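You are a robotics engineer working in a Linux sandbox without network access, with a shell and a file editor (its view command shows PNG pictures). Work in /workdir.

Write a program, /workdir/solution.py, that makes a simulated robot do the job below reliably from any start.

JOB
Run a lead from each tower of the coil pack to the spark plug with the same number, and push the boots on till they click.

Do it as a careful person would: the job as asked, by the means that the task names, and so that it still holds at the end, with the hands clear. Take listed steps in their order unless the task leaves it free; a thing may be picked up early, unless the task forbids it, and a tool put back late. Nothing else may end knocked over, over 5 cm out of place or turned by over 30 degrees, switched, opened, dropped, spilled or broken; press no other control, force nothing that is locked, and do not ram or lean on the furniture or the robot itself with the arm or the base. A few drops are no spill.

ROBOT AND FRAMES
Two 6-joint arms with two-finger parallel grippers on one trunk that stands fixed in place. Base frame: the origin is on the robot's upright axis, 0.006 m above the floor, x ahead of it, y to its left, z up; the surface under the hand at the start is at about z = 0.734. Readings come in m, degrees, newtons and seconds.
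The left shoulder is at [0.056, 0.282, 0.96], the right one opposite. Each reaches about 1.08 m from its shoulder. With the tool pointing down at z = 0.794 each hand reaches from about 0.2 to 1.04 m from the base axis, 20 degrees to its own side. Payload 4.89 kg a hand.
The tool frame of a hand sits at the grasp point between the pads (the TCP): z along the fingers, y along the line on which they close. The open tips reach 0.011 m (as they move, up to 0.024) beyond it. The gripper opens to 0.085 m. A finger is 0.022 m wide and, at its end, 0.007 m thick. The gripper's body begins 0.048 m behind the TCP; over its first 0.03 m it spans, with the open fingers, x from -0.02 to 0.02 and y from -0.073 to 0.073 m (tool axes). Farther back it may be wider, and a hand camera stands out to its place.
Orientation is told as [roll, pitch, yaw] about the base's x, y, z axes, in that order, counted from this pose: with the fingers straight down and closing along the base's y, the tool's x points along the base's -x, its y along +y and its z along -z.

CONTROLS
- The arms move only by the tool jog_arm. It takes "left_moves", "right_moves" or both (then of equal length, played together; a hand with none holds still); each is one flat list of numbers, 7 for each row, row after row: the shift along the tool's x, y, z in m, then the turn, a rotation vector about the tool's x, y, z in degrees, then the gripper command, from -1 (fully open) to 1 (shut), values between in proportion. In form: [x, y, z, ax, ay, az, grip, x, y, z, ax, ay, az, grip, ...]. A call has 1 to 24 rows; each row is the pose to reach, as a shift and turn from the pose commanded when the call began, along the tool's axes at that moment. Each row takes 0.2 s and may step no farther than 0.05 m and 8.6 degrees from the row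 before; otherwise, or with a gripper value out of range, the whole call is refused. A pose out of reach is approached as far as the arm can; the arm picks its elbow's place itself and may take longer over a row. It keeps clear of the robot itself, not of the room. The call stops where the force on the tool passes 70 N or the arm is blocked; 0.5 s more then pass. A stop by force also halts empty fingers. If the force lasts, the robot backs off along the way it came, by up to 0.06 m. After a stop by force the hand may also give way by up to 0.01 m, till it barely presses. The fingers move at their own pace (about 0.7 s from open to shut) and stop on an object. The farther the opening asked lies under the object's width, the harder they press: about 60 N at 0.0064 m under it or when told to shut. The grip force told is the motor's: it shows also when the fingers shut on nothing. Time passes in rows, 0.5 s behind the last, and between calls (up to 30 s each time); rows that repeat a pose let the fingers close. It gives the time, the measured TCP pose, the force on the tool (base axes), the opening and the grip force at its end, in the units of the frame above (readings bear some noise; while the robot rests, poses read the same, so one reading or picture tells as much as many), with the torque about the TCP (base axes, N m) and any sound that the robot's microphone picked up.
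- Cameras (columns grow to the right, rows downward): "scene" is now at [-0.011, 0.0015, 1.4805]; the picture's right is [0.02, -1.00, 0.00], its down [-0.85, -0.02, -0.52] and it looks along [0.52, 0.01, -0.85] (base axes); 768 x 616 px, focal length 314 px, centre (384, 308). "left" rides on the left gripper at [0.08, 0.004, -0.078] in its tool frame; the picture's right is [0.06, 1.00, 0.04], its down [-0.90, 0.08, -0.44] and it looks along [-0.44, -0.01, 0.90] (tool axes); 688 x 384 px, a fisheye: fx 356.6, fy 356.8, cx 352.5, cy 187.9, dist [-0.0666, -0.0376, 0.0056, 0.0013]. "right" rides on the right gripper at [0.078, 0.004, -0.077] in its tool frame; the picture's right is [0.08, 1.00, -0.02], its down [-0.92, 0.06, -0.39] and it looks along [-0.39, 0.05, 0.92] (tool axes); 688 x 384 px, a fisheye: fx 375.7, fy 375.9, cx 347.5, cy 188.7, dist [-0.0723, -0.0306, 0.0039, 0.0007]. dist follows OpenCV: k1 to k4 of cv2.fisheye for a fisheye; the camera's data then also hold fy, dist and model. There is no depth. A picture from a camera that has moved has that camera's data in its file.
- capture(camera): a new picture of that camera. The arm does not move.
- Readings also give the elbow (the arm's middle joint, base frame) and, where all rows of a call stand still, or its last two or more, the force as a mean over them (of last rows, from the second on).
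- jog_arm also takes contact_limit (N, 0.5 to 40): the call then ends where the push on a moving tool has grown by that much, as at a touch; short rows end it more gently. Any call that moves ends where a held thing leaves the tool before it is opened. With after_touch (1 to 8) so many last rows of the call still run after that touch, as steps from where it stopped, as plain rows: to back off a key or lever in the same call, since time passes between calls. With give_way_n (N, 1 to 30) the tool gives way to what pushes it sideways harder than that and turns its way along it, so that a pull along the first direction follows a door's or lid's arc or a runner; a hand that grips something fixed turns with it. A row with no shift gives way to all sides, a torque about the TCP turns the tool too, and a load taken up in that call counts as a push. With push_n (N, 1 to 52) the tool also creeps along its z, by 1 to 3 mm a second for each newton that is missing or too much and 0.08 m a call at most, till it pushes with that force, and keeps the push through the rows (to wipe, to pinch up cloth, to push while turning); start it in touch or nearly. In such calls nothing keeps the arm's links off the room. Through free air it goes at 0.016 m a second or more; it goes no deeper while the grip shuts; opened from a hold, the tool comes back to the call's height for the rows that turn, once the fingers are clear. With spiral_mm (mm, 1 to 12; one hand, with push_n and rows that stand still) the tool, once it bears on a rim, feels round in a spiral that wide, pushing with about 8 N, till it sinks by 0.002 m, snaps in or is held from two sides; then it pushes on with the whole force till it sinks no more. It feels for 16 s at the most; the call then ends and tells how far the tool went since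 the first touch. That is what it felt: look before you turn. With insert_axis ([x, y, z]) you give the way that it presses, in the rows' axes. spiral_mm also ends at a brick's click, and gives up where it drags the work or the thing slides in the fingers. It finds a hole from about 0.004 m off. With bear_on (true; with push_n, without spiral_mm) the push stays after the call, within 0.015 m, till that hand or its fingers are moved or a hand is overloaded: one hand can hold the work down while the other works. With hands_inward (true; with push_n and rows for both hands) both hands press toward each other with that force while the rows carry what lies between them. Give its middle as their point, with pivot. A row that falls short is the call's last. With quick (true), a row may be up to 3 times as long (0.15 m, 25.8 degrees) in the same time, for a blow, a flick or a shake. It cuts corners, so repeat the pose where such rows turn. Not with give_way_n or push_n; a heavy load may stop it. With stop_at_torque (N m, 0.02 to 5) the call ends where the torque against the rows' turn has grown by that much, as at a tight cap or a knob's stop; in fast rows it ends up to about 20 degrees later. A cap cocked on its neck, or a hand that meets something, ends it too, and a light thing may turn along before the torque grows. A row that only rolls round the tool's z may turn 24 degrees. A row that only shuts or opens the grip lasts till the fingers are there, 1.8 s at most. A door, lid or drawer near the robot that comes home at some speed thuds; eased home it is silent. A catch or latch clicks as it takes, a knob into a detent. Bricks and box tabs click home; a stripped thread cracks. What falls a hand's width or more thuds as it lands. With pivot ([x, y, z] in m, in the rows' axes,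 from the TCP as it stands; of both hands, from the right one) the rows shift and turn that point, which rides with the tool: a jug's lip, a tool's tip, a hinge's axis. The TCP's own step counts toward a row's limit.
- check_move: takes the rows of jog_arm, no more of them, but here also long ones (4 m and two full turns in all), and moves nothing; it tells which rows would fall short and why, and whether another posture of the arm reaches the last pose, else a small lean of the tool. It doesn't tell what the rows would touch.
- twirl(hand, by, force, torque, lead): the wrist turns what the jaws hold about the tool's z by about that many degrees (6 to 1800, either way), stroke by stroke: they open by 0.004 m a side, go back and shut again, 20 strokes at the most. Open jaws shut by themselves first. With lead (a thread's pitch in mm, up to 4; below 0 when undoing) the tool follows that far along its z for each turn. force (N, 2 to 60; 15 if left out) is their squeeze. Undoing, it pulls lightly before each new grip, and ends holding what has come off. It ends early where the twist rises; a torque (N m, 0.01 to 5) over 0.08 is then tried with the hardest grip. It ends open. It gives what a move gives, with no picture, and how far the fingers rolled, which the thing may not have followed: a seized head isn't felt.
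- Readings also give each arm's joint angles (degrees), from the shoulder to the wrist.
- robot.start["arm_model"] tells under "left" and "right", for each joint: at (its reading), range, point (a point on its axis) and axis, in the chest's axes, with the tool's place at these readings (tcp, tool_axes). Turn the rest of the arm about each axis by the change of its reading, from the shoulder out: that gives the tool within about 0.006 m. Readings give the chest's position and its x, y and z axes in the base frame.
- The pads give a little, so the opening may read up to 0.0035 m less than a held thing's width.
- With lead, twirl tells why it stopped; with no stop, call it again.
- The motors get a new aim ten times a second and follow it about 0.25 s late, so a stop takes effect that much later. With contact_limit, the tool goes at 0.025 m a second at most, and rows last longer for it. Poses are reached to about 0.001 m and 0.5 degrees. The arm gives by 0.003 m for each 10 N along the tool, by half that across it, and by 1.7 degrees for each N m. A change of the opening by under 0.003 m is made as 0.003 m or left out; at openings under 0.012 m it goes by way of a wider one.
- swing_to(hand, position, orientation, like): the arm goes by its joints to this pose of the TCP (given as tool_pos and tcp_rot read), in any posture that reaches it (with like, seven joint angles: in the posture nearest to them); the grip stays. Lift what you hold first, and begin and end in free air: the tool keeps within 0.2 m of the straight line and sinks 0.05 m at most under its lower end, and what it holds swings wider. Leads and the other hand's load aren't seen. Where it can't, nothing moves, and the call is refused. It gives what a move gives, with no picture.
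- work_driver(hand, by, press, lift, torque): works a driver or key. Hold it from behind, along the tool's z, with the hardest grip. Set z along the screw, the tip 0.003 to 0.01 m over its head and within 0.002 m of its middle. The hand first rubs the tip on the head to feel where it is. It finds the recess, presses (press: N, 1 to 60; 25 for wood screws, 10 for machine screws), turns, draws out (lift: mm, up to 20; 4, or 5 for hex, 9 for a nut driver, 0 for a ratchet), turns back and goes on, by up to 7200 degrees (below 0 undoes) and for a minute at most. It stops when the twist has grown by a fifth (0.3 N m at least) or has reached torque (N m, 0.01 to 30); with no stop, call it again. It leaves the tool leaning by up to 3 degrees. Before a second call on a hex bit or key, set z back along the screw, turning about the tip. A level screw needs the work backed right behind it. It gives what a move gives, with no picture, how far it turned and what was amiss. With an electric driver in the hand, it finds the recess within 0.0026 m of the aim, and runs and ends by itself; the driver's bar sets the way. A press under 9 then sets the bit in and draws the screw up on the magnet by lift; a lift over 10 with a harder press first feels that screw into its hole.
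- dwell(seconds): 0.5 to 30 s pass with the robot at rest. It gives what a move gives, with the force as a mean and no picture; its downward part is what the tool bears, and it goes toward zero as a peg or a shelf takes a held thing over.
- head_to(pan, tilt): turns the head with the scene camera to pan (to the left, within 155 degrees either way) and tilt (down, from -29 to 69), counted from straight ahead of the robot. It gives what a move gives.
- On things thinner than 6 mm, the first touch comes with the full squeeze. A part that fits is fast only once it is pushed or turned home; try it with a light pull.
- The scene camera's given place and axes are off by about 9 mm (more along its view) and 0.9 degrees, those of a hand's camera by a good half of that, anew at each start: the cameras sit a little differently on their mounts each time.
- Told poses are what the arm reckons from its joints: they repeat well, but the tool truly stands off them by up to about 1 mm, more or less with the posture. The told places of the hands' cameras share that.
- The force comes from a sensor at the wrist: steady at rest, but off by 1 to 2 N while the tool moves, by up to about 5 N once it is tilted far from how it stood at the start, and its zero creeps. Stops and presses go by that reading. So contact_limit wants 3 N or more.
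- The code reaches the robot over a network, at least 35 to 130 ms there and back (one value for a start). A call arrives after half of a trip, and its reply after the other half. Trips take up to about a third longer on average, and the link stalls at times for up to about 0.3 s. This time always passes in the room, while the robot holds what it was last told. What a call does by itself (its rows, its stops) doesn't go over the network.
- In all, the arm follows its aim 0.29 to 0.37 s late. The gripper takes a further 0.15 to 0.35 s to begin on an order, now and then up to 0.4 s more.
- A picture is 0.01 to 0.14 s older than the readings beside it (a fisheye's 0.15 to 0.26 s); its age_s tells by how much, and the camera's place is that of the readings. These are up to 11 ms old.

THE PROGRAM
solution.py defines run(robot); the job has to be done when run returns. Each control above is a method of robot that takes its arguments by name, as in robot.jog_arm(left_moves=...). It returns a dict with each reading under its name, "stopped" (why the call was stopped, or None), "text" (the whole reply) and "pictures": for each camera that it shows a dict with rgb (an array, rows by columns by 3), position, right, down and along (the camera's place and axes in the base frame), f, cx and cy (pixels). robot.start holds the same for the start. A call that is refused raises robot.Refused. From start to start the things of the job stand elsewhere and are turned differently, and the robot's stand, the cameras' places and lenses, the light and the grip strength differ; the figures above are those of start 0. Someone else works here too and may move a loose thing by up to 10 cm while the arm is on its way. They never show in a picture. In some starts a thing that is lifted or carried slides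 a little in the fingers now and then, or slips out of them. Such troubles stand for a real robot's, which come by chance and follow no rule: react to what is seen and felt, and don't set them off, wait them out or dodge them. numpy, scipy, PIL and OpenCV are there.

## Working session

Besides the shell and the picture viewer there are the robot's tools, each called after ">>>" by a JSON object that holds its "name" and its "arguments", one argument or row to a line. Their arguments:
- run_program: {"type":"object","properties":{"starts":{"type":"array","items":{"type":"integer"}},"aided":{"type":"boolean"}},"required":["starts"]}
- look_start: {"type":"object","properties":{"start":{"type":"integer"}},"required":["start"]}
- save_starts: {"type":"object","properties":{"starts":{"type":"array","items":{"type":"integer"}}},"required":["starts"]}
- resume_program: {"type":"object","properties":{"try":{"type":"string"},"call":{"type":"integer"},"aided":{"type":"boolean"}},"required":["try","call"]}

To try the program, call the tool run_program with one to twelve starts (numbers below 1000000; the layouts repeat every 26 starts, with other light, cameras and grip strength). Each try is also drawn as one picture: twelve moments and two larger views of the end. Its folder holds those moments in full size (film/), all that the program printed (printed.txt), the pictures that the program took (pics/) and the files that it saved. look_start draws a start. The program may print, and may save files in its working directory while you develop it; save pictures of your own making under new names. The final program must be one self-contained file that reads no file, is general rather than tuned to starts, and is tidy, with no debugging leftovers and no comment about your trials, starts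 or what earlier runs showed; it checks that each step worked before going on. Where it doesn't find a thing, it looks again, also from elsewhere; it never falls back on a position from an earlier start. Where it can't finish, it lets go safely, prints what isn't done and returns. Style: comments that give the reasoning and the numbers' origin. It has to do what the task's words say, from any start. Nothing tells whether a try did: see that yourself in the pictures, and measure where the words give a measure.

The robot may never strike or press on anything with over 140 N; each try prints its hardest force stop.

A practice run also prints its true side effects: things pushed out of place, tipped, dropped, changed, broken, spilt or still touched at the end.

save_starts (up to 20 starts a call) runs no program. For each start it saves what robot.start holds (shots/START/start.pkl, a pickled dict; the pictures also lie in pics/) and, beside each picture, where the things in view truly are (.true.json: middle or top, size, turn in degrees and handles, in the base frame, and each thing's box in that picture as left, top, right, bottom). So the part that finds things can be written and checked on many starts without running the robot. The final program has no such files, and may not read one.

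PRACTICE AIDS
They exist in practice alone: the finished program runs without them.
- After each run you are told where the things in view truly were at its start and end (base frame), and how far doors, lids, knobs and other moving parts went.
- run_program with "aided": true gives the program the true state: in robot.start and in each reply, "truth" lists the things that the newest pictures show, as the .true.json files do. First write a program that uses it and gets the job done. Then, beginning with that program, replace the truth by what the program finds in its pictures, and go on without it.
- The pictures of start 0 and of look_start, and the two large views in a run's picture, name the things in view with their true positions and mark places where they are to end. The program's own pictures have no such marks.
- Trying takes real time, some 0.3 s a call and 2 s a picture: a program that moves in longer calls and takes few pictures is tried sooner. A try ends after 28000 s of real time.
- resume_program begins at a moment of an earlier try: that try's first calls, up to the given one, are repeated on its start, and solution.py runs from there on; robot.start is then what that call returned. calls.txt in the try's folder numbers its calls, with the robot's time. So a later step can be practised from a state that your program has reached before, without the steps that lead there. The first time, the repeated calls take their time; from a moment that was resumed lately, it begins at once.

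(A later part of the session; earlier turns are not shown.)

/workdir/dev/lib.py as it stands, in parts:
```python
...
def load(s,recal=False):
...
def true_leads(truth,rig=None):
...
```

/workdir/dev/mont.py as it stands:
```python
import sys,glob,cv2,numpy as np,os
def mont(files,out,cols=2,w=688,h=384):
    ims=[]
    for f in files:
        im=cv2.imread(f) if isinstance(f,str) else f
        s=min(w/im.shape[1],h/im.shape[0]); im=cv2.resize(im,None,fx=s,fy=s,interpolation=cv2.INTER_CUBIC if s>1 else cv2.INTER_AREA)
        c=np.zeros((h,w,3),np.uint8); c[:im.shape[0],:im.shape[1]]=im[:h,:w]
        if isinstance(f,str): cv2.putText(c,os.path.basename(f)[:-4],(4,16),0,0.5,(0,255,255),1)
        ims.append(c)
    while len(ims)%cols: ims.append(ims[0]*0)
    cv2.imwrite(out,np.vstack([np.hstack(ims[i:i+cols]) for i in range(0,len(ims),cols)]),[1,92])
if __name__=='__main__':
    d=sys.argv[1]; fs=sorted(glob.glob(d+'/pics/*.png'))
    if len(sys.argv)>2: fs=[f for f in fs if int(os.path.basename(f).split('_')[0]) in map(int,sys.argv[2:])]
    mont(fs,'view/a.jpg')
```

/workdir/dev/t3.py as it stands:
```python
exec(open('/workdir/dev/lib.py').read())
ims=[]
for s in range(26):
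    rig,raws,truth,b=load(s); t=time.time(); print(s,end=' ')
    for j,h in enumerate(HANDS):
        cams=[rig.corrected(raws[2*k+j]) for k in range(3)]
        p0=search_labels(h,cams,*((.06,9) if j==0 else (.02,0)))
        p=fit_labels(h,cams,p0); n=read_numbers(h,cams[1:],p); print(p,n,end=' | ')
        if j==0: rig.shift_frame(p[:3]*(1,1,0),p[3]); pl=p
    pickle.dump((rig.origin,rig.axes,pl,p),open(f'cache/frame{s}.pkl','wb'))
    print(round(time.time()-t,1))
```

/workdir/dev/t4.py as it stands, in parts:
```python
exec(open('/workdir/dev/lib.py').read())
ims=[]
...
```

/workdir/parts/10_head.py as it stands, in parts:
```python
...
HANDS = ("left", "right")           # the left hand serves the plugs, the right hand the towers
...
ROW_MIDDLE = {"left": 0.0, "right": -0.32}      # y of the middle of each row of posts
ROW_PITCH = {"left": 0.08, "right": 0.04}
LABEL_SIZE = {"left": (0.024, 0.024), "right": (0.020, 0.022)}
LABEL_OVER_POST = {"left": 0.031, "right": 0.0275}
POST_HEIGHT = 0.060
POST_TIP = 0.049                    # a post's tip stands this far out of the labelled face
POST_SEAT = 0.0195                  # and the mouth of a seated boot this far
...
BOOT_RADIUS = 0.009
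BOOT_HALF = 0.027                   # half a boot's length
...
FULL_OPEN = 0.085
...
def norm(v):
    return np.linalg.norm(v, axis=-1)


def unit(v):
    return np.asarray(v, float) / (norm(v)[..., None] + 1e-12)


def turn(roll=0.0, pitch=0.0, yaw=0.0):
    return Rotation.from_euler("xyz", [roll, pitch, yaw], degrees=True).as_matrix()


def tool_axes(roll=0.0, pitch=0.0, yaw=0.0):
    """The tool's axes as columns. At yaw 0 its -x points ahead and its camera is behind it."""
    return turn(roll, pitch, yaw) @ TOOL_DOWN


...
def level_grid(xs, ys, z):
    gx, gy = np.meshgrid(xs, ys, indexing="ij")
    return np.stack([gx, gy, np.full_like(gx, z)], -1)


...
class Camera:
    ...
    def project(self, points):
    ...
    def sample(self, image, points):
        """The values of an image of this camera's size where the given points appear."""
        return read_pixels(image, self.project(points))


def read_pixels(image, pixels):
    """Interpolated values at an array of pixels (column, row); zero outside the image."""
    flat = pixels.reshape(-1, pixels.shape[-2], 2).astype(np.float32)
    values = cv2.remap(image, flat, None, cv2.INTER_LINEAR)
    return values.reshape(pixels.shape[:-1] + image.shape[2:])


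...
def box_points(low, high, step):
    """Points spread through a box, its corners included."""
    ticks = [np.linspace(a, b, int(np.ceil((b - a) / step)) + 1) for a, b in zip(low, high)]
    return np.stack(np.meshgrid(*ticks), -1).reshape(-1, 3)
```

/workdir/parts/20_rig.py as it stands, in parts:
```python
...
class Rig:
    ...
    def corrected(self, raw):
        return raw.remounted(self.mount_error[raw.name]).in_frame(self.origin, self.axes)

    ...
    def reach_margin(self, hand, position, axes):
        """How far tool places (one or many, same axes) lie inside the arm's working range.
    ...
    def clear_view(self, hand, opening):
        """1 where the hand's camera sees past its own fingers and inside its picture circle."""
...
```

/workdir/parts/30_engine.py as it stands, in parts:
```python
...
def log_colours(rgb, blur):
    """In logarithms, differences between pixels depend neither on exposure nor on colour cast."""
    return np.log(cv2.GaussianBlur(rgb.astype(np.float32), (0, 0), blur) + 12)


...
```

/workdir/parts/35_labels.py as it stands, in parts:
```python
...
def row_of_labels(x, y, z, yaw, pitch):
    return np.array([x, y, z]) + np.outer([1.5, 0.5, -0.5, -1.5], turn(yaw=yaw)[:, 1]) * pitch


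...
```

View /workdir/view/a.jpg

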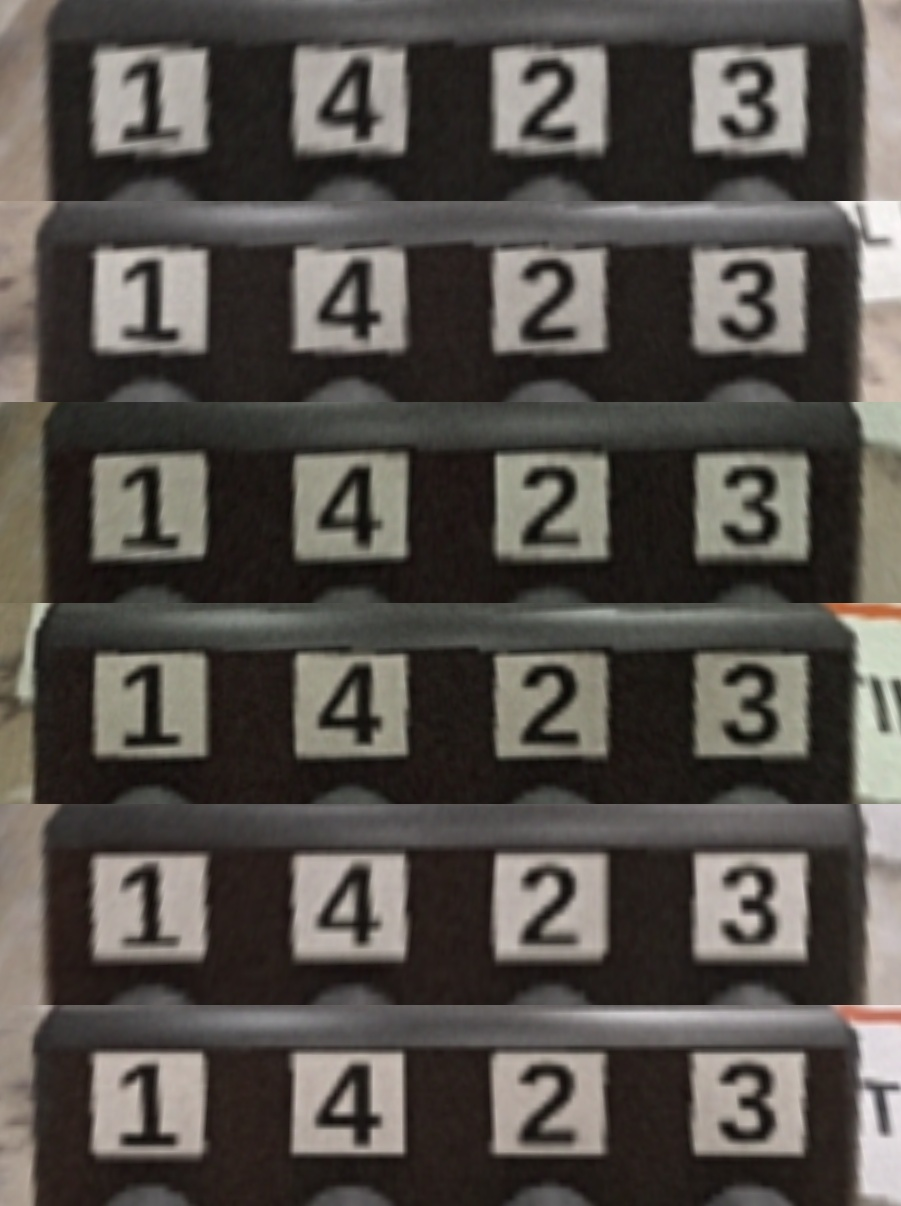

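```bash
cd /workdir && sed -i 's/"right": (0.020, 0.022)}/"right": (0.023, 0.021)}/' parts/10_head.py && python3 dev/t3.py
```

```text
0 0.25 [0.82 0.67 0.7  0.82] 0.49 [ 0.0076  0.0082  0.0912 -1.0848  0.0799] [1, 2, 3, 4] | 0.25 [0.86 0.76 0.73 0.72] 0.46 [ 0.0001 -0.3197  0.0878 -0.0037  0.04  ] [1, 4, 2, 3] | 0.7
1 0.23 [0.86 0.7  0.7  0.82] 0.49 [-0.0366 -0.0152  0.0909  1.1789  0.08  ] [1, 2, 3, 4] | 0.14 [0.91 0.8  0.69 0.68] 0.44 [-0.0004 -0.3201  0.0876  0.0643  0.04  ] [1, 4, 2, 3] | 0.7
2 0.35 [0.78 0.71 0.74 0.74] 0.48 [ 0.0164  0.0023  0.0908 -0.6167  0.0799] [1, 2, 3, 4] | 0.2 [0.85 0.77 0.69 0.68] 0.42 [ 0.0016 -0.3198  0.0867 -0.0087  0.0401] [1, 4, 2, 3] | 0.6
3 0.23 [0.86 0.68 0.68 0.82] 0.46 [-0.0168 -0.0054  0.0906 -0.4382  0.0801] [1, 2, 3, 4] | 0.29 [0.92 0.76 0.65 0.64] 0.41 [-0.0005 -0.3196  0.0875  0.0286  0.04  ] [1, 4, 2, 3] | 0.8
4 0.3 [0.79 0.62 0.64 0.83] 0.45 [-0.0153  0.0041  0.0907  0.1892  0.08  ] [1, 2, 3, 4] | 0.09 [0.87 0.79 0.67 0.68] 0.42 [ 0.0008 -0.3193  0.0877  0.14    0.0399] [1, 4, 2, 3] | 0.6
5 0.28 [0.85 0.55 0.58 0.84] 0.46 [-0.0169 -0.0152  0.0915  0.7049  0.0796] [1, 2, 3, 4] | 0.15 [0.87 0.78 0.6  0.62] 0.38 [ 0.0005 -0.3197  0.0878  0.1272  0.0401] [1, 4, 2, 3] | 0.7
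6 0.23 [0.88 0.63 0.66 0.82] 0.48 [-0.0036  0.0103  0.0905  1.1782  0.0799] [1, 2, 3, 4] | 0.39 [0.92 0.81 0.6  0.6 ] 0.4 [-0.0008 -0.32    0.0883  0.0176  0.0399] [1, 4, 2, 3] | 0.6
7 0.36 [0.71 0.6  0.66 0.81] 0.45 [-0.0054  0.0136  0.0907  1.4817  0.08  ] [1, 2, 3, 4] | 0.15 [0.9  0.76 0.71 0.69] 0.43 [-0.0007 -0.3195  0.0871 -0.1973  0.0401] [1, 4, 2, 3] | 0.6
8 0.2 [0.86 0.65 0.68 0.8 ] 0.45 [-0.01   -0.0063  0.0911  1.4723  0.0799] [1, 2, 3, 4] | 0.22 [0.91 0.8  0.59 0.59] 0.39 [ 0.0004 -0.3202  0.0874 -0.0291  0.04  ] [1, 4, 2, 3] | 0.6
9 0.21 [0.84 0.61 0.63 0.84] 0.45 [-0.0091 -0.0139  0.0908  2.4912  0.08  ] [1, 2, 3, 4] | 0.2 [0.88 0.77 0.67 0.66] 0.41 [ 0.0009 -0.3201  0.0881  0.0293  0.04  ] [1, 4, 2, 3] | 0.6
10 0.25 [0.87 0.67 0.69 0.8 ] 0.48 [-0.0041 -0.0041  0.0914  1.3095  0.0801] [1, 2, 3, 4] | 0.17 [0.9  0.75 0.73 0.72] 0.45 [-0.0011 -0.3193  0.0875 -0.0411  0.0399] [1, 4, 2, 3] | 0.5
11 0.33 [0.7  0.53 0.56 0.84] 0.45 [0.0049 0.0121 0.0911 0.2394 0.0798] [1, 2, 3, 4] | 0.15 [0.91 0.78 0.65 0.64] 0.44 [ 0.0012 -0.32    0.0884  0.011   0.0399] [1, 4, 2, 3] | 0.6
12 0.29 [0.86 0.56 0.64 0.81] 0.45 [ 0.0058 -0.0246  0.0903  0.262   0.0801] [1, 2, 3, 4] | 0.22 [0.87 0.8  0.68 0.65] 0.4 [ 0.0006 -0.3206  0.0878  0.0263  0.0401] [1, 4, 2, 3] | 0.5
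13 0.17 [0.81 0.63 0.67 0.78] 0.44 [-0.011   0.0003  0.0901 -1.3584  0.0801] [1, 2, 3, 4] | 0.22 [0.87 0.8  0.67 0.68] 0.44 [ 0.0006 -0.3197  0.0877  0.1909  0.04  ] [1, 4, 2, 3] | 0.6
14 0.15 [0.88 0.69 0.71 0.8 ] 0.48 [ 0.0281  0.0202  0.0908 -1.528   0.0801] [1, 2, 3, 4] | 0.2 [0.86 0.79 0.6  0.58] 0.35 [-0.0004 -0.3194  0.0864 -0.024   0.0402] [1, 4, 2, 3] | 0.6
15 0.23 [0.9  0.73 0.73 0.8 ] 0.51 [-0.0057  0.0134  0.0903  2.9378  0.0802] [1, 2, 3, 4] | 0.22 [0.9  0.76 0.66 0.66] 0.41 [ 0.0007 -0.3197  0.0873  0.0379  0.0401] [1, 4, 2, 3] | 0.6
16 0.16 [0.88 0.67 0.7  0.8 ] 0.49 [0.0145 0.0106 0.0906 0.9625 0.08  ] [1, 2, 3, 4] | 0.11 [0.89 0.8  0.66 0.64] 0.43 [ 0.0006 -0.3194  0.0875  0.0372  0.0401] [1, 4, 2, 3] | 0.6
17 0.22 [0.83 0.68 0.68 0.86] 0.48 [ 0.0301  0.0129  0.0911 -0.7739  0.0799] [1, 2, 3, 4] | 0.11 [0.87 0.78 0.68 0.65] 0.45 [ 0.0011 -0.3198  0.0875  0.0705  0.0401] [1, 4, 2, 3] | 0.6
18 0.18 [0.87 0.67 0.68 0.82] 0.48 [-0.0034 -0.0142  0.091  -0.8565  0.08  ] [1, 2, 3, 4] | 0.17 [0.88 0.76 0.7  0.69] 0.44 [-0.0005 -0.3197  0.0875 -0.0605  0.04  ] [1, 4, 2, 3] | 0.6
19 0.14 [0.86 0.67 0.67 0.84] 0.48 [-0.011   0.016   0.0909 -0.4689  0.08  ] [1, 2, 3, 4] | 0.2 [0.88 0.8  0.72 0.7 ] 0.44 [-0.0002 -0.3201  0.0878 -0.0296  0.04  ] [1, 4, 2, 3] | 0.6
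20 0.19 [0.85 0.69 0.71 0.81] 0.47 [-0.013  -0.0085  0.0912 -0.6129  0.08  ] [1, 2, 3, 4] | 0.17 [0.89 0.76 0.69 0.69] 0.43 [ 0.0002 -0.3194  0.0874  0.001   0.0401] [1, 4, 2, 3] | 0.6
21 0.38 [0.94 0.69 0.72 0.84] 0.48 [-0.0389 -0.0291  0.0905 -0.9731  0.08  ] [1, 2, 3, 4] | 0.13 [0.9  0.77 0.67 0.69] 0.42 [ 0.0004 -0.3202  0.0871  0.131   0.0401] [1, 4, 2, 3] | 0.6
22 0.3 [0.89 0.68 0.75 0.76] 0.49 [-0.0152 -0.0021  0.0909 -1.6588  0.08  ] [1, 2, 3, 4] | 0.19 [0.9  0.78 0.7  0.71] 0.44 [ 0.0004 -0.3196  0.0883  0.0451  0.04  ] [1, 4, 2, 3] | 0.6
23 0.33 [0.85 0.65 0.67 0.8 ] 0.44 [0.0019 0.0144 0.0904 0.6526 0.0801] [1, 2, 3, 4] | 0.13 [0.87 0.77 0.64 0.63] 0.4 [ 0.0011 -0.3195  0.0878  0.0994  0.0401] [1, 4, 2, 3] | 0.6
24 0.31 [0.87 0.65 0.63 0.83] 0.47 [-0.0146  0.0021  0.0904 -1.1031  0.0801] [1, 2, 3, 4] | 0.18 [0.86 0.78 0.66 0.67] 0.42 [ 0.0012 -0.3197  0.0881  0.0692  0.0401] [1, 4, 2, 3] | 0.6
25 0.35 [0.77 0.64 0.66 0.83] 0.47 [-0.0045  0.0241  0.0907 -0.8615  0.0801] [1, 2, 3, 4] | 0.43 [0.92 0.76 0.64 0.64] 0.4 [ 0.     -0.3204  0.0876 -0.0524  0.04  ] [1, 4, 2, 3] | 0.6
```

```bash
cd /workdir && sed -i '/print(/d' parts/35_labels.py && cat >> dev/lib.py <<'EOF'
def load2(s):
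    rig,raws,truth,b=load(s); rig.origin,rig.axes,pl,pr=pickle.load(open(f'/workdir/cache/frame{s}.pkl','rb'))
    return rig,[rig.corrected(r) for r in raws],true_leads(truth,rig),(b-rig.origin)@rig.axes
EOF
cat > dev/t5.py <<'EOF'
exec(open('/workdir/dev/lib.py').read())
import warnings; warnings.simplefilter('ignore')
cell=.0018
xs=np.arange(.06,-.44,-cell); ys=np.arange(.45,-.85,-cell); G=level_grid(xs,ys,.004)
px=lambda p:(int((.45-p[1])/cell),int((.06-p[0])/cell))
for s in range(26):
    rig,cams,L,b=load2(s); clear={h:rig.clear_view(h,FULL_OPEN) for h in HANDS}
    best=np.full(G.shape[:2],9.); im=np.zeros(G.shape,np.uint8)
    for c in cams[12:]:
        P=c.project(G); d=np.where(read_pixels(clear[c.name],P)>.99,norm(G-c.pos+(-.08,0,0)),9); m=d<best; im[m]=read_pixels(c.rgb,P)[m]; best[m]=d[m]
    im=np.ascontiguousarray(im[...,::-1])
    for h,col in zip(HANDS,((255,0,0),(0,160,0))):
        m=(rig.reach_margin(h,G+.022*Z,tool_axes())>0).astype(np.uint8); cv2.drawContours(im,cv2.findContours(m,cv2.RETR_LIST,1)[0],-1,col,1)
    cv2.line(im,px((0,.16)),px((0,-.4)),(0,255,255),1); cv2.line(im,px((-.103,.16)),px((-.103,-.4)),(255,255,255),1)
    cv2.putText(im,str(s),(5,25),0,.9,(0,255,255),2); cv2.imwrite(f'cache/top{s}.png',im)
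for k,r in enumerate((range(0,10),range(10,18),range(18,26))): mont([cv2.imread(f'cache/top{s}.png') for s in r],f'view/top{k}.jpg',2,723,278)
EOF
python3 dev/t5.py
```

```text
(no output)
```

View /workdir/view/top0.jpg

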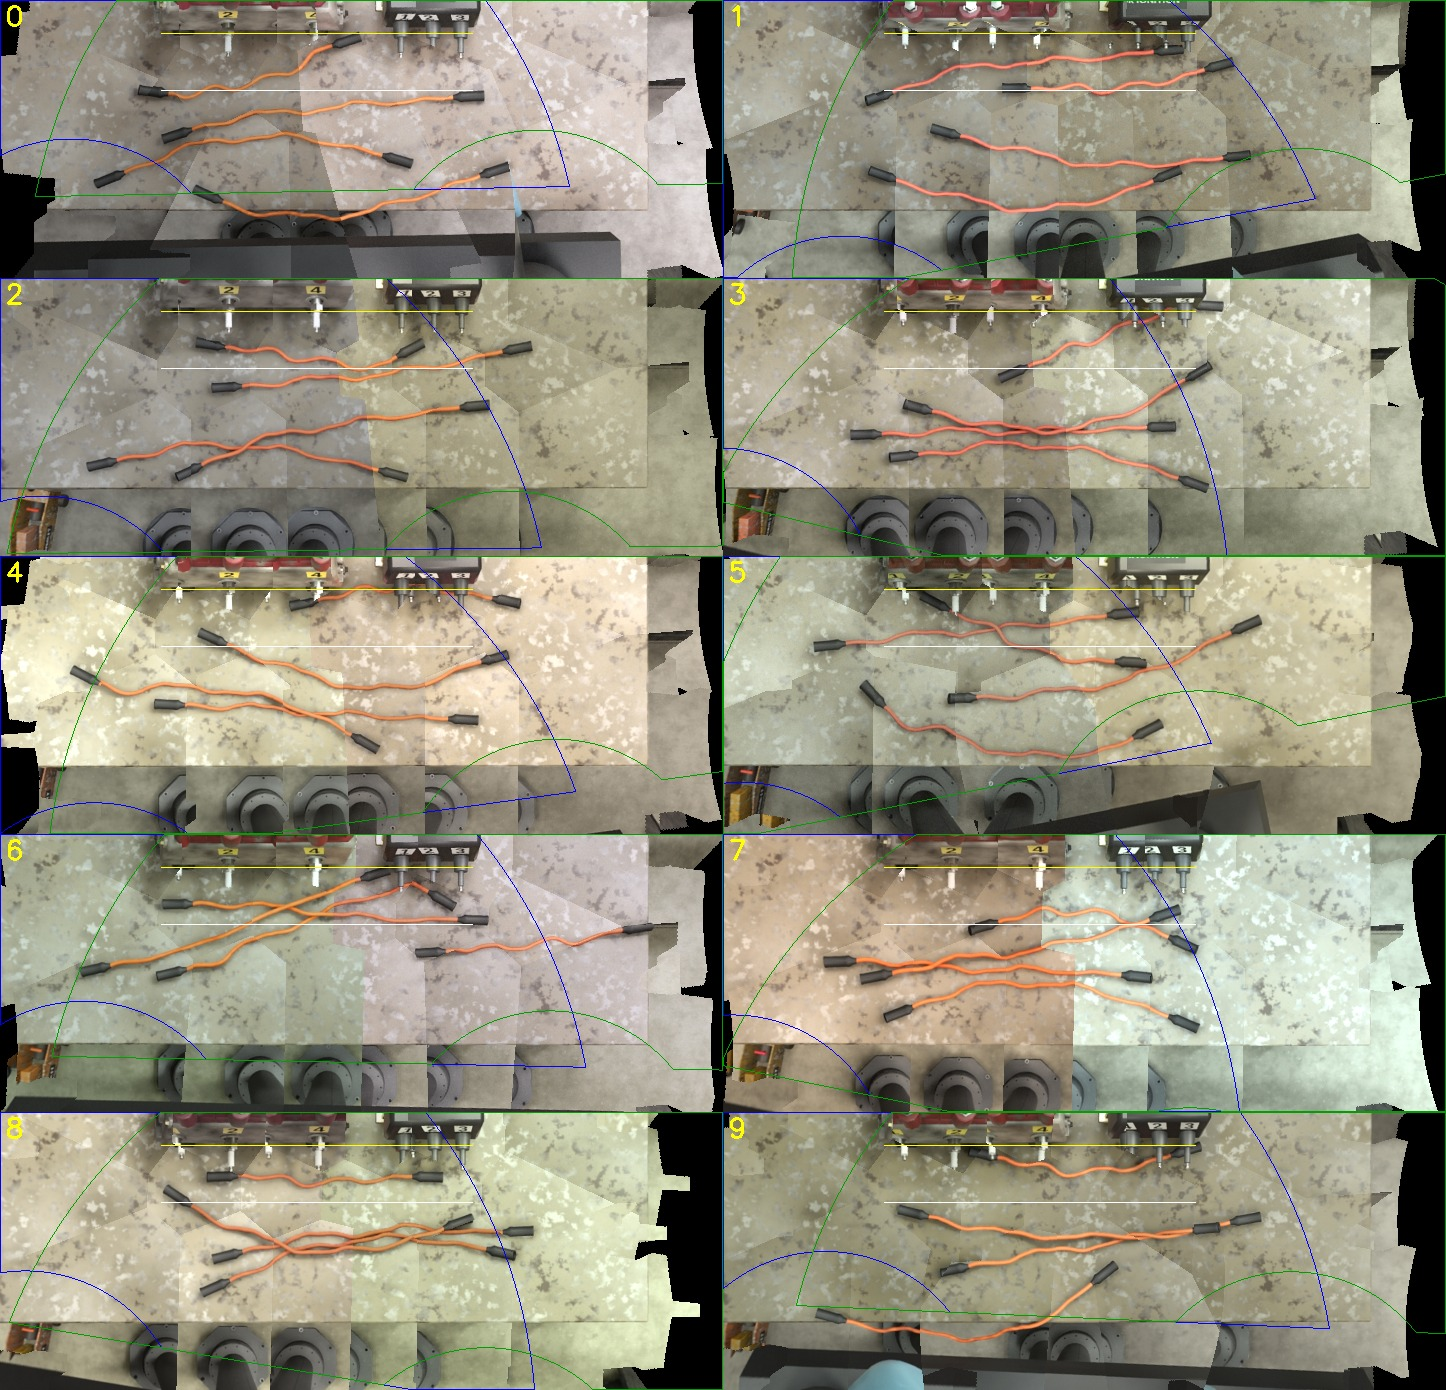

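View /workdir/view/top1.jpg

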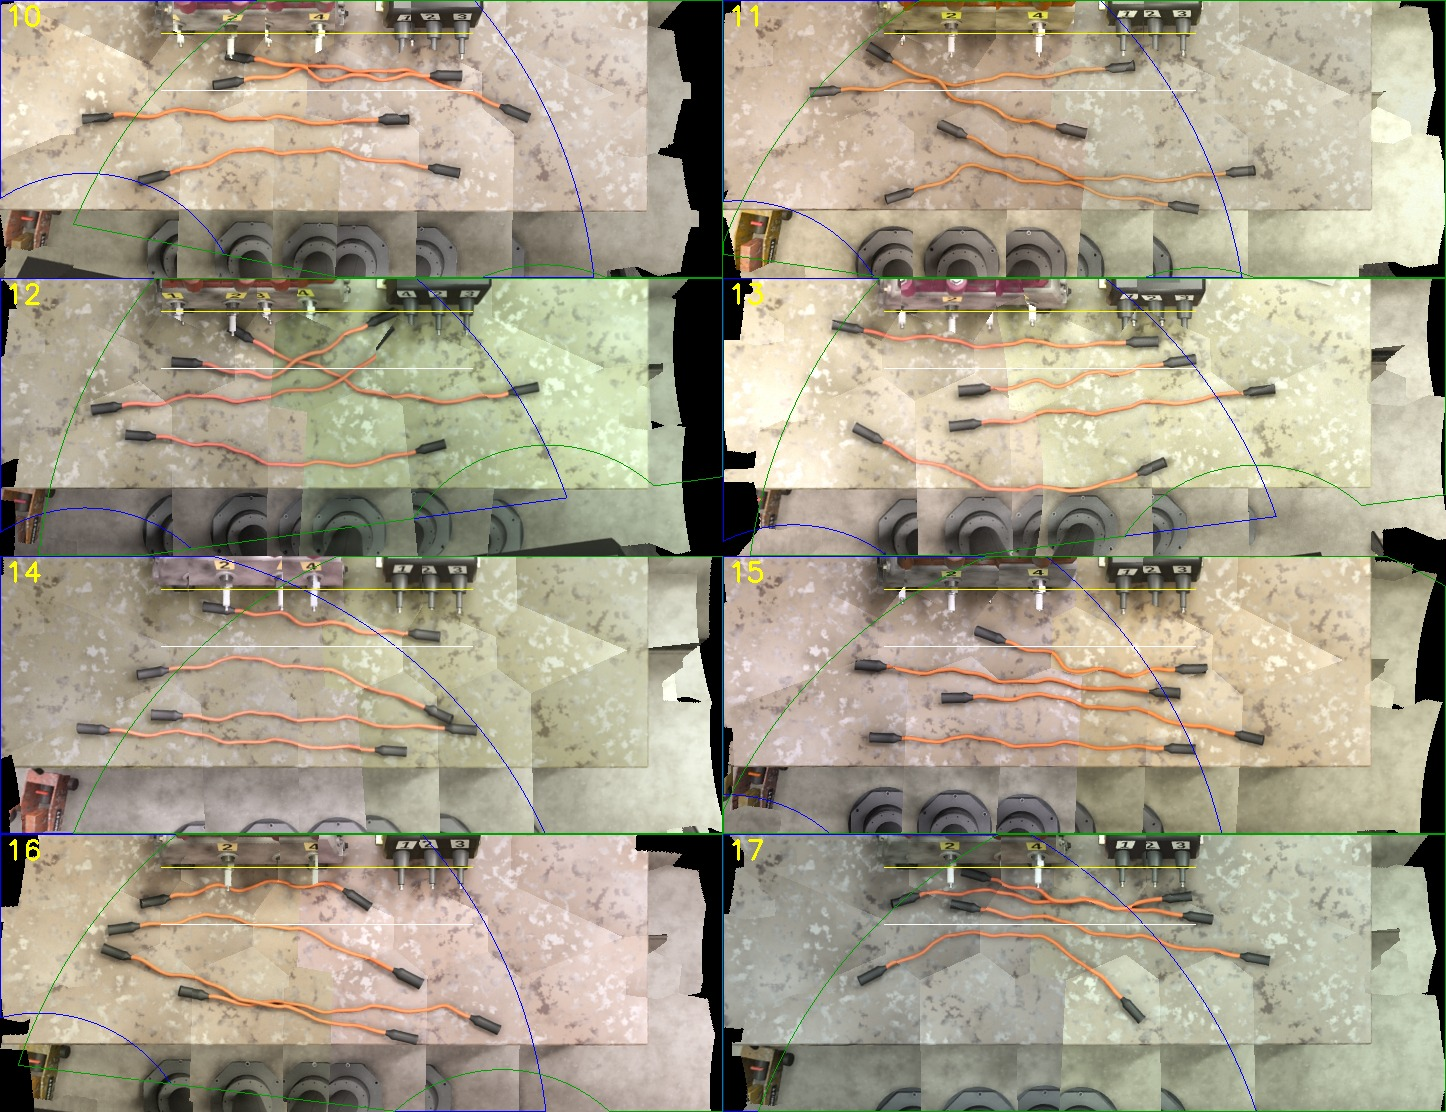

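View /workdir/view/top2.jpg

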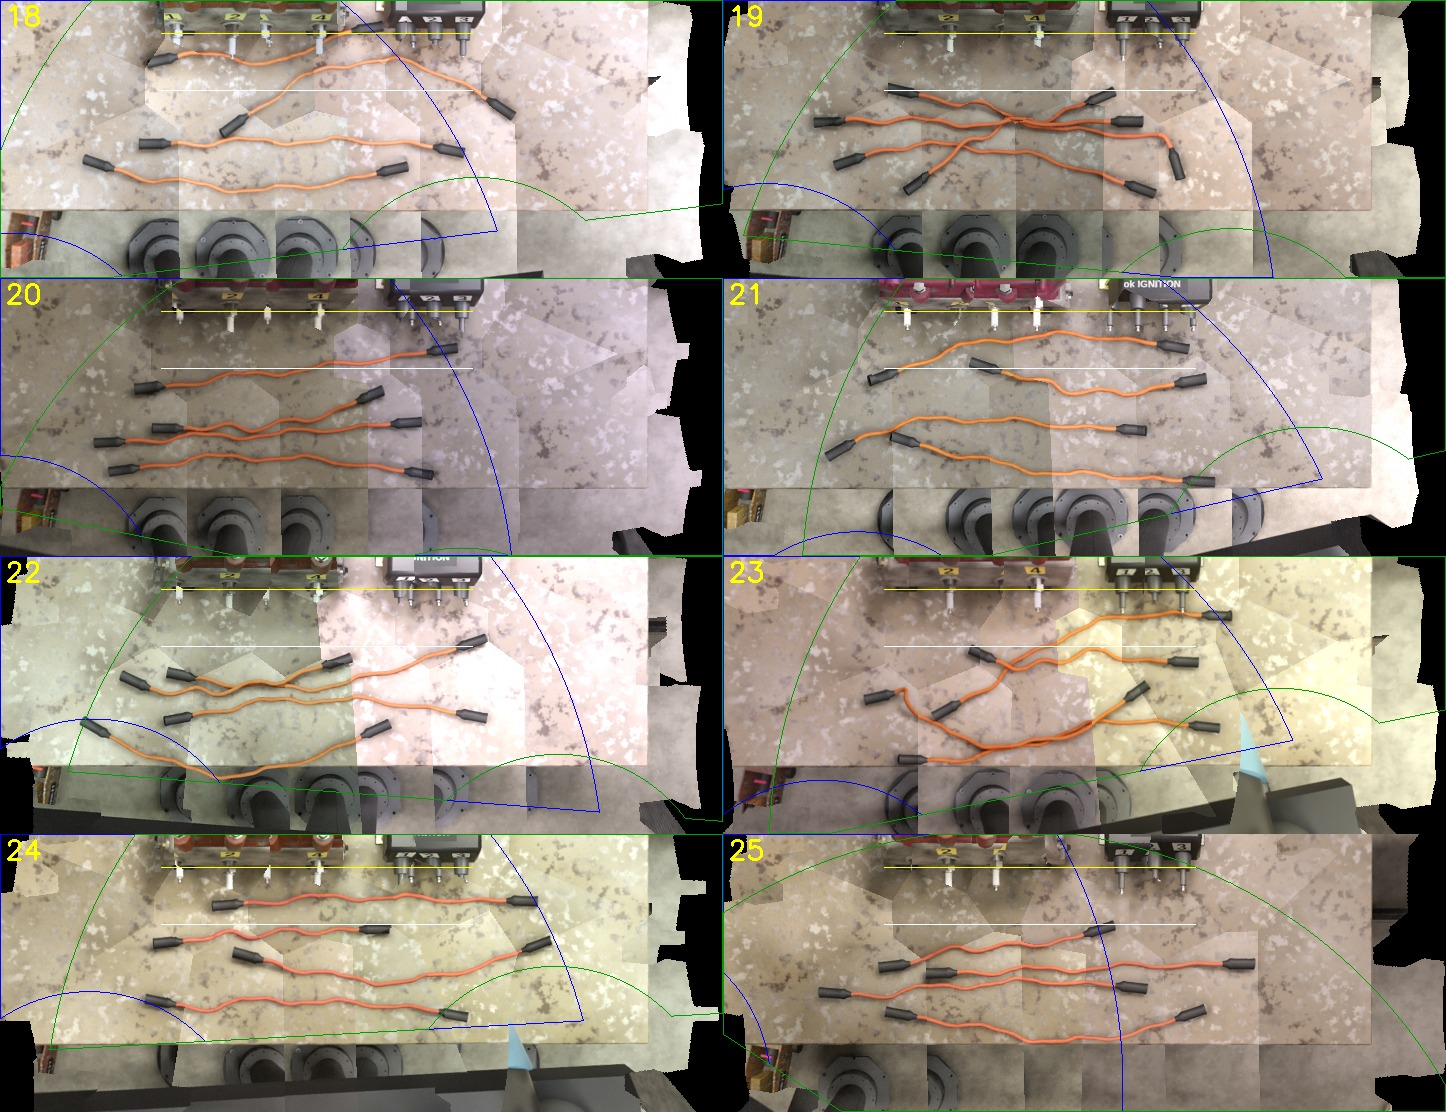

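```bash
cd /workdir && cat > dev/t6.py <<'EOF'
exec(open('/workdir/dev/lib.py').read())
import json
for s in range(26):
    rig,cams,L,b=load2(s)
    T=json.load(open(glob.glob(f'shots/{s}/pics/*scene*.true.json')[0])); T=T if isinstance(T,list) else T.get('things')
    ch=[x for x in T if 'chart' in x['name']]
    if ch and s==0: print(ch[0])
    clear={h:rig.clear_view(h,FULL_OPEN) for h in HANDS}
    G=level_grid(np.arange(-.31,-.07,.002),np.arange(-.7,.38,.002),0.004)
    st=[];dk=[]
    for c in cams[12:]:
        P=c.project(G); v=read_pixels(clear[c.name],P)>.99; lc=log_colours(c.rgb,.8); A=read_pixels(lc,P)[v]; med=np.median(A,0); A=A-med
        r=A[:,0]-A[:,1]; 
        if (r>.2).sum()>200: st.append((np.percentile(r,85),np.percentile(r[r>.2],70),np.percentile(A.mean(1),3)))
        for l in L:
            for p,d in l:
                q=p+np.outer(np.linspace(-.01,.02,8),d)[:,None]+np.outer([-.005,0,.005],np.cross(d,Z))
                if c.sample(clear[c.name],q).min()>.99 and p[0]<-.07: dk.append((c.sample(lc,q)-med).mean())
    print(s,((np.array(ch[0]['centre'])-rig.origin)@rig.axes).round(3) if ch else '',np.min(st,0).round(2),np.max(st,0).round(2),np.percentile(dk,[0,50,100]).round(2),b.min(0)[:2].round(2),b.max(0)[:2].round(2))
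EOF
python3 dev/t6.py
```

```text
{'name': 'lead chart', 'centre': [0.755, -0.308, 0.86], 'size': [0.4, 0.183, 0.253], 'yaw': -85.0, 'tilt': 0, 'foot_top_z': [0.734, 0.986], 'box': [420, 147, 572, 255]}
0 [ 0.231 -0.392  0.126] [ 0.01  0.3  -0.74] [ 0.03  0.45 -0.22] [-0.89 -0.77 -0.61] [-0.33 -0.72] [0.   0.47]
1 [ 0.202 -0.434  0.142] [ 0.01  0.44 -0.48] [ 0.04  0.58 -0.33] [-0.79 -0.63 -0.52] [-0.36 -0.71] [0.04 0.48]
2  [ 0.    0.41 -0.58] [ 0.21  0.54 -0.31] [-0.85 -0.68 -0.55] [-0.33 -0.73] [-0.01  0.46]
3  [-0.01  0.43 -0.62] [ 0.05  0.54 -0.4 ] [-0.85 -0.67 -0.43] [-0.33 -0.72] [0.02 0.44]
4 [ 0.202 -0.473  0.128] [ 0.    0.34 -0.63] [ 0.01  0.4  -0.41] [-0.95 -0.78 -0.61] [-0.34 -0.73] [0.01 0.42]
5 [ 0.239 -0.36   0.128] [ 0.    0.39 -0.63] [ 0.03  0.44 -0.38] [-0.83 -0.74 -0.63] [-0.37 -0.72] [0.02 0.47]
6 [ 0.205 -0.428  0.136] [-0.    0.35 -0.68] [ 0.01  0.48 -0.27] [-0.95 -0.75 -0.58] [-0.4  -0.71] [0.01 0.42]
7  [-0.    0.37 -0.88] [ 0.18  0.51 -0.41] [-1.09 -0.84 -0.68] [-0.33 -0.71] [0.01 0.43]
8  [ 0.    0.39 -0.71] [ 0.02  0.43 -0.42] [-0.92 -0.79 -0.71] [-0.33 -0.72] [0.02 0.45]
9 [ 0.23  -0.353  0.132] [ 0.    0.38 -0.43] [ 0.01  0.45 -0.31] [-0.85 -0.55 -0.36] [-0.38 -0.72] [0.02 0.46]
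10  [ 0.01  0.31 -0.86] [ 0.03  0.46 -0.3 ] [-0.91 -0.74 -0.62] [-0.33 -0.7 ] [0.01 0.46]
11 [ 0.237 -0.438  0.135] [ 0.01  0.24 -0.62] [ 0.05  0.36 -0.29] [-0.73 -0.59 -0.46] [-0.32 -0.72] [-0.01  0.45]
12 [ 0.227 -0.381  0.141] [-0.    0.4  -0.68] [ 0.09  0.46 -0.32] [-0.93 -0.8  -0.61] [-0.33 -0.7 ] [-0.01  0.47]
13 [ 0.194 -0.468  0.133] [-0.    0.29 -0.64] [ 0.01  0.37 -0.3 ] [-0.95 -0.67 -0.55] [-0.33 -0.72] [0.02 0.46]
14  [-0.01  0.3  -0.66] [ 0.07  0.38 -0.24] [-0.71 -0.49 -0.28] [-0.33 -0.72] [-0.01  0.43]
15  [ 0.01  0.36 -0.77] [ 0.08  0.45 -0.41] [-0.94 -0.74 -0.58] [-0.33 -0.72] [0.02 0.44]
16 [ 0.241 -0.46   0.124] [ 0.01  0.29 -0.72] [ 0.04  0.39 -0.35] [-0.87 -0.72 -0.62] [-0.33 -0.71] [-0.01  0.42]
17  [-0.    0.4  -0.67] [ 0.03  0.5  -0.23] [-0.9  -0.72 -0.67] [-0.33 -0.71] [-0.02  0.46]
18  [ 0.01  0.26 -0.7 ] [ 0.02  0.33 -0.27] [-0.94 -0.78 -0.55] [-0.33 -0.72] [0.01 0.48]
19  [ 0.    0.45 -0.86] [ 0.1   0.48 -0.45] [-1.08 -0.84 -0.69] [-0.33 -0.73] [0.01 0.39]
20  [-0.01  0.44 -0.75] [ 0.19  0.5  -0.37] [-0.99 -0.77 -0.52] [-0.33 -0.7 ] [0.02 0.44]
21 [ 0.227 -0.462  0.136] [ 0.    0.34 -0.63] [ 0.05  0.48 -0.41] [-0.74 -0.64 -0.52] [-0.33 -0.69] [0.05 0.47]
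22 [ 0.229 -0.451  0.138] [ 0.    0.29 -0.81] [ 0.07  0.37 -0.52] [-0.93 -0.81 -0.7 ] [-0.39 -0.73] [0.03 0.42]
23 [ 0.237 -0.393  0.127] [ 0.01  0.35 -0.76] [ 0.1   0.47 -0.55] [-0.96 -0.81 -0.54] [-0.36 -0.71] [-0.    0.43]
24 [ 0.231 -0.439  0.135] [-0.    0.44 -0.71] [ 0.02  0.48 -0.31] [-1.   -0.78 -0.63] [-0.38 -0.73] [0.02 0.47]
25  [ 0.01  0.37 -0.68] [ 0.05  0.44 -0.42] [-0.81 -0.68 -0.54] [-0.33 -0.7 ] [0.01 0.4 ]
```

```bash
cd /workdir && cat > parts/40_boots.py <<'EOF'
# ---------------------------------------------------------------------------------------------
# Seeing boots and cables
# ---------------------------------------------------------------------------------------------

class Boot:
    """A cylinder that ends in a cone at the cable. Its axis points from that tail to the mouth."""
    RIMS = np.array([(x, radius * np.cos(angle), radius * np.sin(angle))
                     for x, radius in ((BOOT_HALF, BOOT_RADIUS), (-0.015, BOOT_RADIUS),
                                       (-BOOT_HALF, BOOT_RADIUS / 2))
                     for angle in np.linspace(0, 2 * np.pi, 32, endpoint=False)])

    def __init__(self, centre, axis, size=1.0):
        self.centre, self.axis, self.size = np.asarray(centre, float), unit(axis), size
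        side = unit(np.cross(Z, self.axis))
        self.axes = np.column_stack([self.axis, side, np.cross(self.axis, side)])
        self.mouth, self.tail = self.place(np.outer((1, -1), BOOT_HALF * X))

    def place(self, own_points):
        return self.centre + self.size * own_points @ self.axes.T

    def changed(self, change):
        """Shifted along, across and up, swung and tipped (radians), and grown by these six."""
        return Boot(self.centre + self.axes @ change[:3], self.axes @ (1, *change[3:5]),
                    self.size + change[5])

    def in_frame(self, origin, axes):
        return Boot((self.centre - origin) @ axes, self.axis @ axes, self.size)

    def outline(self, camera):
        """Points round the silhouette, in the boot's own axes, and its outward normals there."""
        pixels = camera.project(self.place(self.RIMS))
        hull = cv2.convexHull(pixels.astype(np.float32), returnPoints=False).ravel()
        hull = np.r_[hull, hull[0]]
        sides = np.diff(pixels[hull], axis=0)
        run = np.r_[0, np.cumsum(norm(sides))]
        marks = (np.arange(80) + 0.5) / 80 * run[-1]
        points = np.column_stack([np.interp(marks, run, column) for column in self.RIMS[hull].T])
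        return points, unit(sides[np.searchsorted(run, marks) - 1])[:, ::-1] * (1, -1)


def fit_boot(guess, views, freedom, searches):
    """Fit a boot's silhouette to the dark-to-bright edges in views of (camera, clear mask).

    `freedom` tells how far each of the six terms of Boot.changed may go, `searches` how far (m)
    edges are sought in each pass. Returns the boot and the share of its outline that was found.
    """
    greys = [log_colours(camera.rgb.mean(-1), 0.7) for camera, _ in views]
    change = np.zeros(6)

    def offsets(terms):
        boot = guess.changed(terms)
        return np.concatenate([((camera.project(boot.place(points)) - pixels) * normals).sum(-1)
                               for camera, points, pixels, normals in edges])

    for search in searches:
        edges, visible, boot = [], 0, guess.changed(change)
        for (camera, clear), grey in zip(views, greys):
            points, normals = boot.outline(camera)
            pixels = camera.project(boot.place(points))
            per_metre = camera.focal[0] / max(norm(boot.centre - camera.pos), 0.05)
            steps = np.arange(-search * per_metre - 1, search * per_metre + 1, 0.25)
            across = pixels[:, None] + steps[:, None] * normals[:, None]
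            rise = read_pixels(grey, across + normals[:, None]) \
                - read_pixels(grey, across - normals[:, None])
            rise *= read_pixels(clear, across) > 0.99
            seen = read_pixels(clear, pixels) > 0.99
            use = seen & (rise.max(1) > 0.1)
            visible += seen.sum()
            # Normals are scaled so that offsets count in halves of a millimetre.
            edges.append((camera, points[use], across[use, rise[use].argmax(1)],
                          normals[use] / (per_metre * 0.0005)))
        change = least_squares(lambda terms: np.r_[np.arcsinh(offsets(terms) * 2) / 2, terms / freedom],
                               change, x_scale=freedom, loss="soft_l1", max_nfev=15).x
    return guess.changed(change), (np.abs(offsets(change)) < 2.5).sum() / max(visible, 25)


def engine_boxes():
    """The cylinder head, its cover, the coil pack, the chart behind it, and the posts."""
    boxes = [((0.0, -0.172, 0.015), (0.14, 0.172, 0.112)),
             ((0.004, -0.16, 0.112), (0.14, 0.16, 0.165)),
             ((0.0, -0.402, 0.04), (0.06, -0.238, 0.103)),
             ((0.075, -0.7, 0.0), (0.3, -0.14, 0.285))]
    for hand in HANDS:
        for post in row_of_labels(0, ROW_MIDDLE[hand], POST_HEIGHT, 0, ROW_PITCH[hand]):
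            boxes += [(post - (length, radius, radius), post + (0, radius, radius))
                      for length, radius in ((POST_TIP, 0.005), (POST_SEAT, 0.011))]
    return np.array(boxes)


class BenchMap:
    """Where cable and black rubber lie, and how high, from pictures taken all over the bench.

    A thing at a given height covers one place in every picture; at other heights the pictures
    disagree. That also rids the map of the floor beyond the bench's edge.
    """
    CELL = 0.002
    CORNER = np.array([-0.50, -0.88])
    SHAPE = (300, 720)
    LEVELS = np.arange(-1, 26) * 0.003

    def __init__(self, cameras, clear):
        self.cameras, self.clear = cameras, clear
        self.grid = level_grid(*(low + np.arange(count) * self.CELL
                                 for low, count in zip(self.CORNER, self.SHAPE)), 0.0)
        self.flats = [self._flatten(camera) for camera in cameras]
        # Adding 0.7 of a view that saw nothing keeps a single picture from deciding.
        layers = np.array([sum(self._lift(camera, flat, z) for camera, flat
                               in zip(cameras, self.flats)) for z in self.LEVELS])
        views = layers[..., 2]
        orange = (layers[..., 0] - 1.0 * (views - layers[..., 0] - layers[..., 1])) / (views + 0.7)
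        dark = (2 * layers[..., 1] - views) / (views + 0.7)
        self.cable, self.cable_height = self._from_above(orange, 1.0)
        self.dark, self.dark_height = self._from_above(dark, 3.5)

    def cells(self, points):
        return (np.asarray(points)[..., :2] - self.CORNER) / self.CELL

    def read(self, layer, points):
        return read_pixels(layer, self.cells(points)[..., ::-1])

    def _flatten(self, camera):
        """The picture laid on the bench, as three layers: orange, dark, and seen at all."""
        pixels = camera.project(self.grid)
        seen = (read_pixels(self.clear[camera.name], pixels) > 0.99).astype(np.float32)
        for low, high in engine_boxes():
            rays = box_points(low, high, 1.0) - camera.pos
            shadow = camera.pos + rays * camera.pos[2] / np.maximum(-rays[:, 2:], 0.02)
            cv2.fillConvexPoly(seen, cv2.convexHull(self.cells(shadow)[:, ::-1].astype(np.int32)), 0)
        colours = read_pixels(log_colours(camera.rgb, 0.8), pixels)
        bench = (seen > 0) & (self.grid[..., 0] > -0.3)
        if bench.any():
            colours -= np.median(colours[bench], axis=0)
        # Against the bench, cable is redder by 0.25 to 0.55 and rubber darker by 0.3 to 1.1.
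        orange = np.clip((colours[..., 0] - colours[..., 1] - 0.08) / 0.12, 0, 1)
        dark = np.clip((-colours.mean(-1) - 0.15) / 0.25, 0, 1) * (1 - orange)
        return np.dstack([orange * seen, dark * seen, seen])

    def _lift(self, camera, flat, z):
        """The flat picture as it falls on the level z instead: shrunk toward the camera's foot."""
        shrink = 1 - z / camera.pos[2]
        row, column = self.cells(camera.pos) * (1 - shrink)
        return cv2.warpAffine(flat, np.array([[shrink, 0, column], [0, shrink, row]]),
                              self.SHAPE[::-1])

    def _from_above(self, volume, blur):
        volume = np.maximum(volume, 0)
        weight = np.array([cv2.GaussianBlur(level, (0, 0), blur) for level in volume])
        weight = (weight / (weight.max(0) + 1e-6)) ** 16 + 1e-9
        weight /= weight.sum(0)
        return (volume * weight).sum(0), np.tensordot(self.LEVELS, weight, 1).astype(np.float32)

    def find_boots(self):
        """Dark bars of a boot's size with a cable at one end, confirmed by their outline."""
        ticks = np.arange(-24, 25) * self.CELL
        yaws = np.arange(0, 360, 10)
        scores = []
        for yaw in yaws:
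            along, across, _ = np.moveaxis(level_grid(ticks, ticks, 0.0) @ turn(yaw=yaw), -1, 0)
            radius = np.interp(along, (-BOOT_HALF, -0.015), (BOOT_RADIUS / 2, BOOT_RADIUS))
            outside = np.maximum(np.abs(across) - radius, np.abs(along) - BOOT_HALF)
            body, rim, tail = (np.float32(part / part.sum()) for part in (
                outside < -0.001, np.abs(outside - 0.004) < 0.0025,
                (np.abs(along + BOOT_HALF + 0.009) < 0.006) & (np.abs(across) < 0.003)))
            contrast = cv2.filter2D(self.dark, -1, body - rim)
            scores.append(contrast + np.minimum(cv2.filter2D(self.cable, -1, tail - body), 0.4) / 2)
        score, best_yaw = np.max(scores, 0), yaws[np.argmax(scores, 0)]
        score[self.grid[..., 0] > 0.03] = 0
        boots = []
        while score.max() > 0.3:
            cell = np.unravel_index(score.argmax(), score.shape)
            guess = Boot(self.grid[cell] + max(self.dark_height[cell], BOOT_RADIUS) * Z,
                         turn(yaw=best_yaw[cell])[:, 0])
            sc = score.max()
            own = (self.grid - guess.centre) @ guess.axes
            score[(np.abs(own[..., 0]) < 0.04) & (np.abs(own[..., 1]) < 0.013)] = 0
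            boot, found = fit_boot(guess, self.views_of(guess), (0.005,) * 3 + (0.2, 0.2, 0.02),
                                   (0.005, 0.002))
            boot.info = (sc, found)
            if found > 0.5:
                boots.append(boot)
        return boots

    def views_of(self, boot):
        """The pictures that show most of a boot."""
        views = []
        for camera, flat in zip(self.cameras, self.flats):
            rays = np.linspace(boot.tail, boot.mouth, 8) - camera.pos
            if self.read(flat, camera.pos - rays * camera.pos[2] / rays[:, 2:])[:, 2].mean() > 0.6:
                views.append((camera, self.clear[camera.name]))
        return views


EOF
cat > dev/t7.py <<'EOF'
exec(open('/workdir/dev/lib.py').read())
ims=[]
for s in map(int,sys.argv[1:]):
    rig,cams,L,b=load2(s); clear={h:rig.clear_view(h,FULL_OPEN) for h in HANDS}
    t=time.time(); M=BenchMap(cams[12:],clear); t1=time.time(); B=M.find_boots(); t2=time.time()
    T=[e for l in L for e in l]; used=set(); errs=[]; msg=''
    for p,d in T:
        i=int(np.argmin([norm(q.centre-p) for q in B])); q=B[i]
        if norm(q.centre-p)>.01: msg+=f' MISS {p.round(3)}'; continue
        used.add(i); errs.append([*np.abs((q.centre-p)@q.axes)*1e3,np.degrees(np.arccos(q.axis@d)),-q.info[0],-q.info[1],q.size,-q.size])
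    for i,q in enumerate(B):
        if i not in used: msg+=f' EXTRA {q.centre.round(3)} {np.round(q.info,2)} {q.size:.2f}'
    print(s,round(t1-t,1),round(t2-t1,1),np.max(errs,0).round(2),msg)
    im=np.dstack([M.dark,M.cable*np.clip(M.cable_height/.02,0,1),M.cable])[280:30:-1,::-1]; im=np.ascontiguousarray(np.clip(im*255,0,255).astype(np.uint8))
    cv2.putText(im,str(s),(5,25),0,.9,(0,255,255),2); ims.append(im); cv2.imwrite(f'cache/map{s}.png',im)
mont(ims[:10],'view/a.jpg',2,720,250)
EOF
python3 dev/t7.py 0 3 4 5 8 9 12 14 18 23
```

```text
Traceback (most recent call last):
  File "/workdir/dev/t7.py", line 5, in <module>
    t=time.time(); M=BenchMap(cams[12:],clear); t1=time.time(); B=M.find_boots(); t2=time.time()
                                                                  ~~~~~~~~~~~~^^
  File "/workdir/parts/40_boots.py", line 176, in find_boots
    boot, found = fit_boot(guess, self.views_of(guess), (0.005,) * 3 + (0.2, 0.2, 0.02),
                  ~~~~~~~~^^^^^^^^^^^^^^^^^^^^^^^^^^^^^^^^^^^^^^^^^^^^^^^^^^^^^^^^^^^^^^
  File "/workdir/parts/40_boots.py", line 72, in fit_boot
    change = least_squares(lambda terms: np.r_[np.arcsinh(offsets(terms) * 2) / 2, terms / freedom],
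             ~~~~~~~~~~~~~^^^^^^^^^^^^^^^^^^^^^^^^^^^^^^^^^^^^^^^^^^^^^^^^^^^^^^^^^^^^^^^^^^^^^^^^^^
  File "/workdir/parts/40_boots.py", line 72, in <lambda>
    change = least_squares(lambda terms: np.r_[np.arcsinh(offsets(terms) * 2) / 2, terms / freedom],
                                                          ~~~~~~~^^^^^^^
  File "/workdir/parts/40_boots.py", line 52, in offsets
    return np.concatenate([((camera.project(boot.place(points)) - pixels) * normals).sum(-1)
           ~~~~~~~~~~~~~~^^^^^^^^^^^^^^^^^^^^^^^^^^^^^^^^^^^^^^^^^^^^^^^^^^^^^^^^^^^^^^^^^^^
ValueError: need at least one array to concatenate
```

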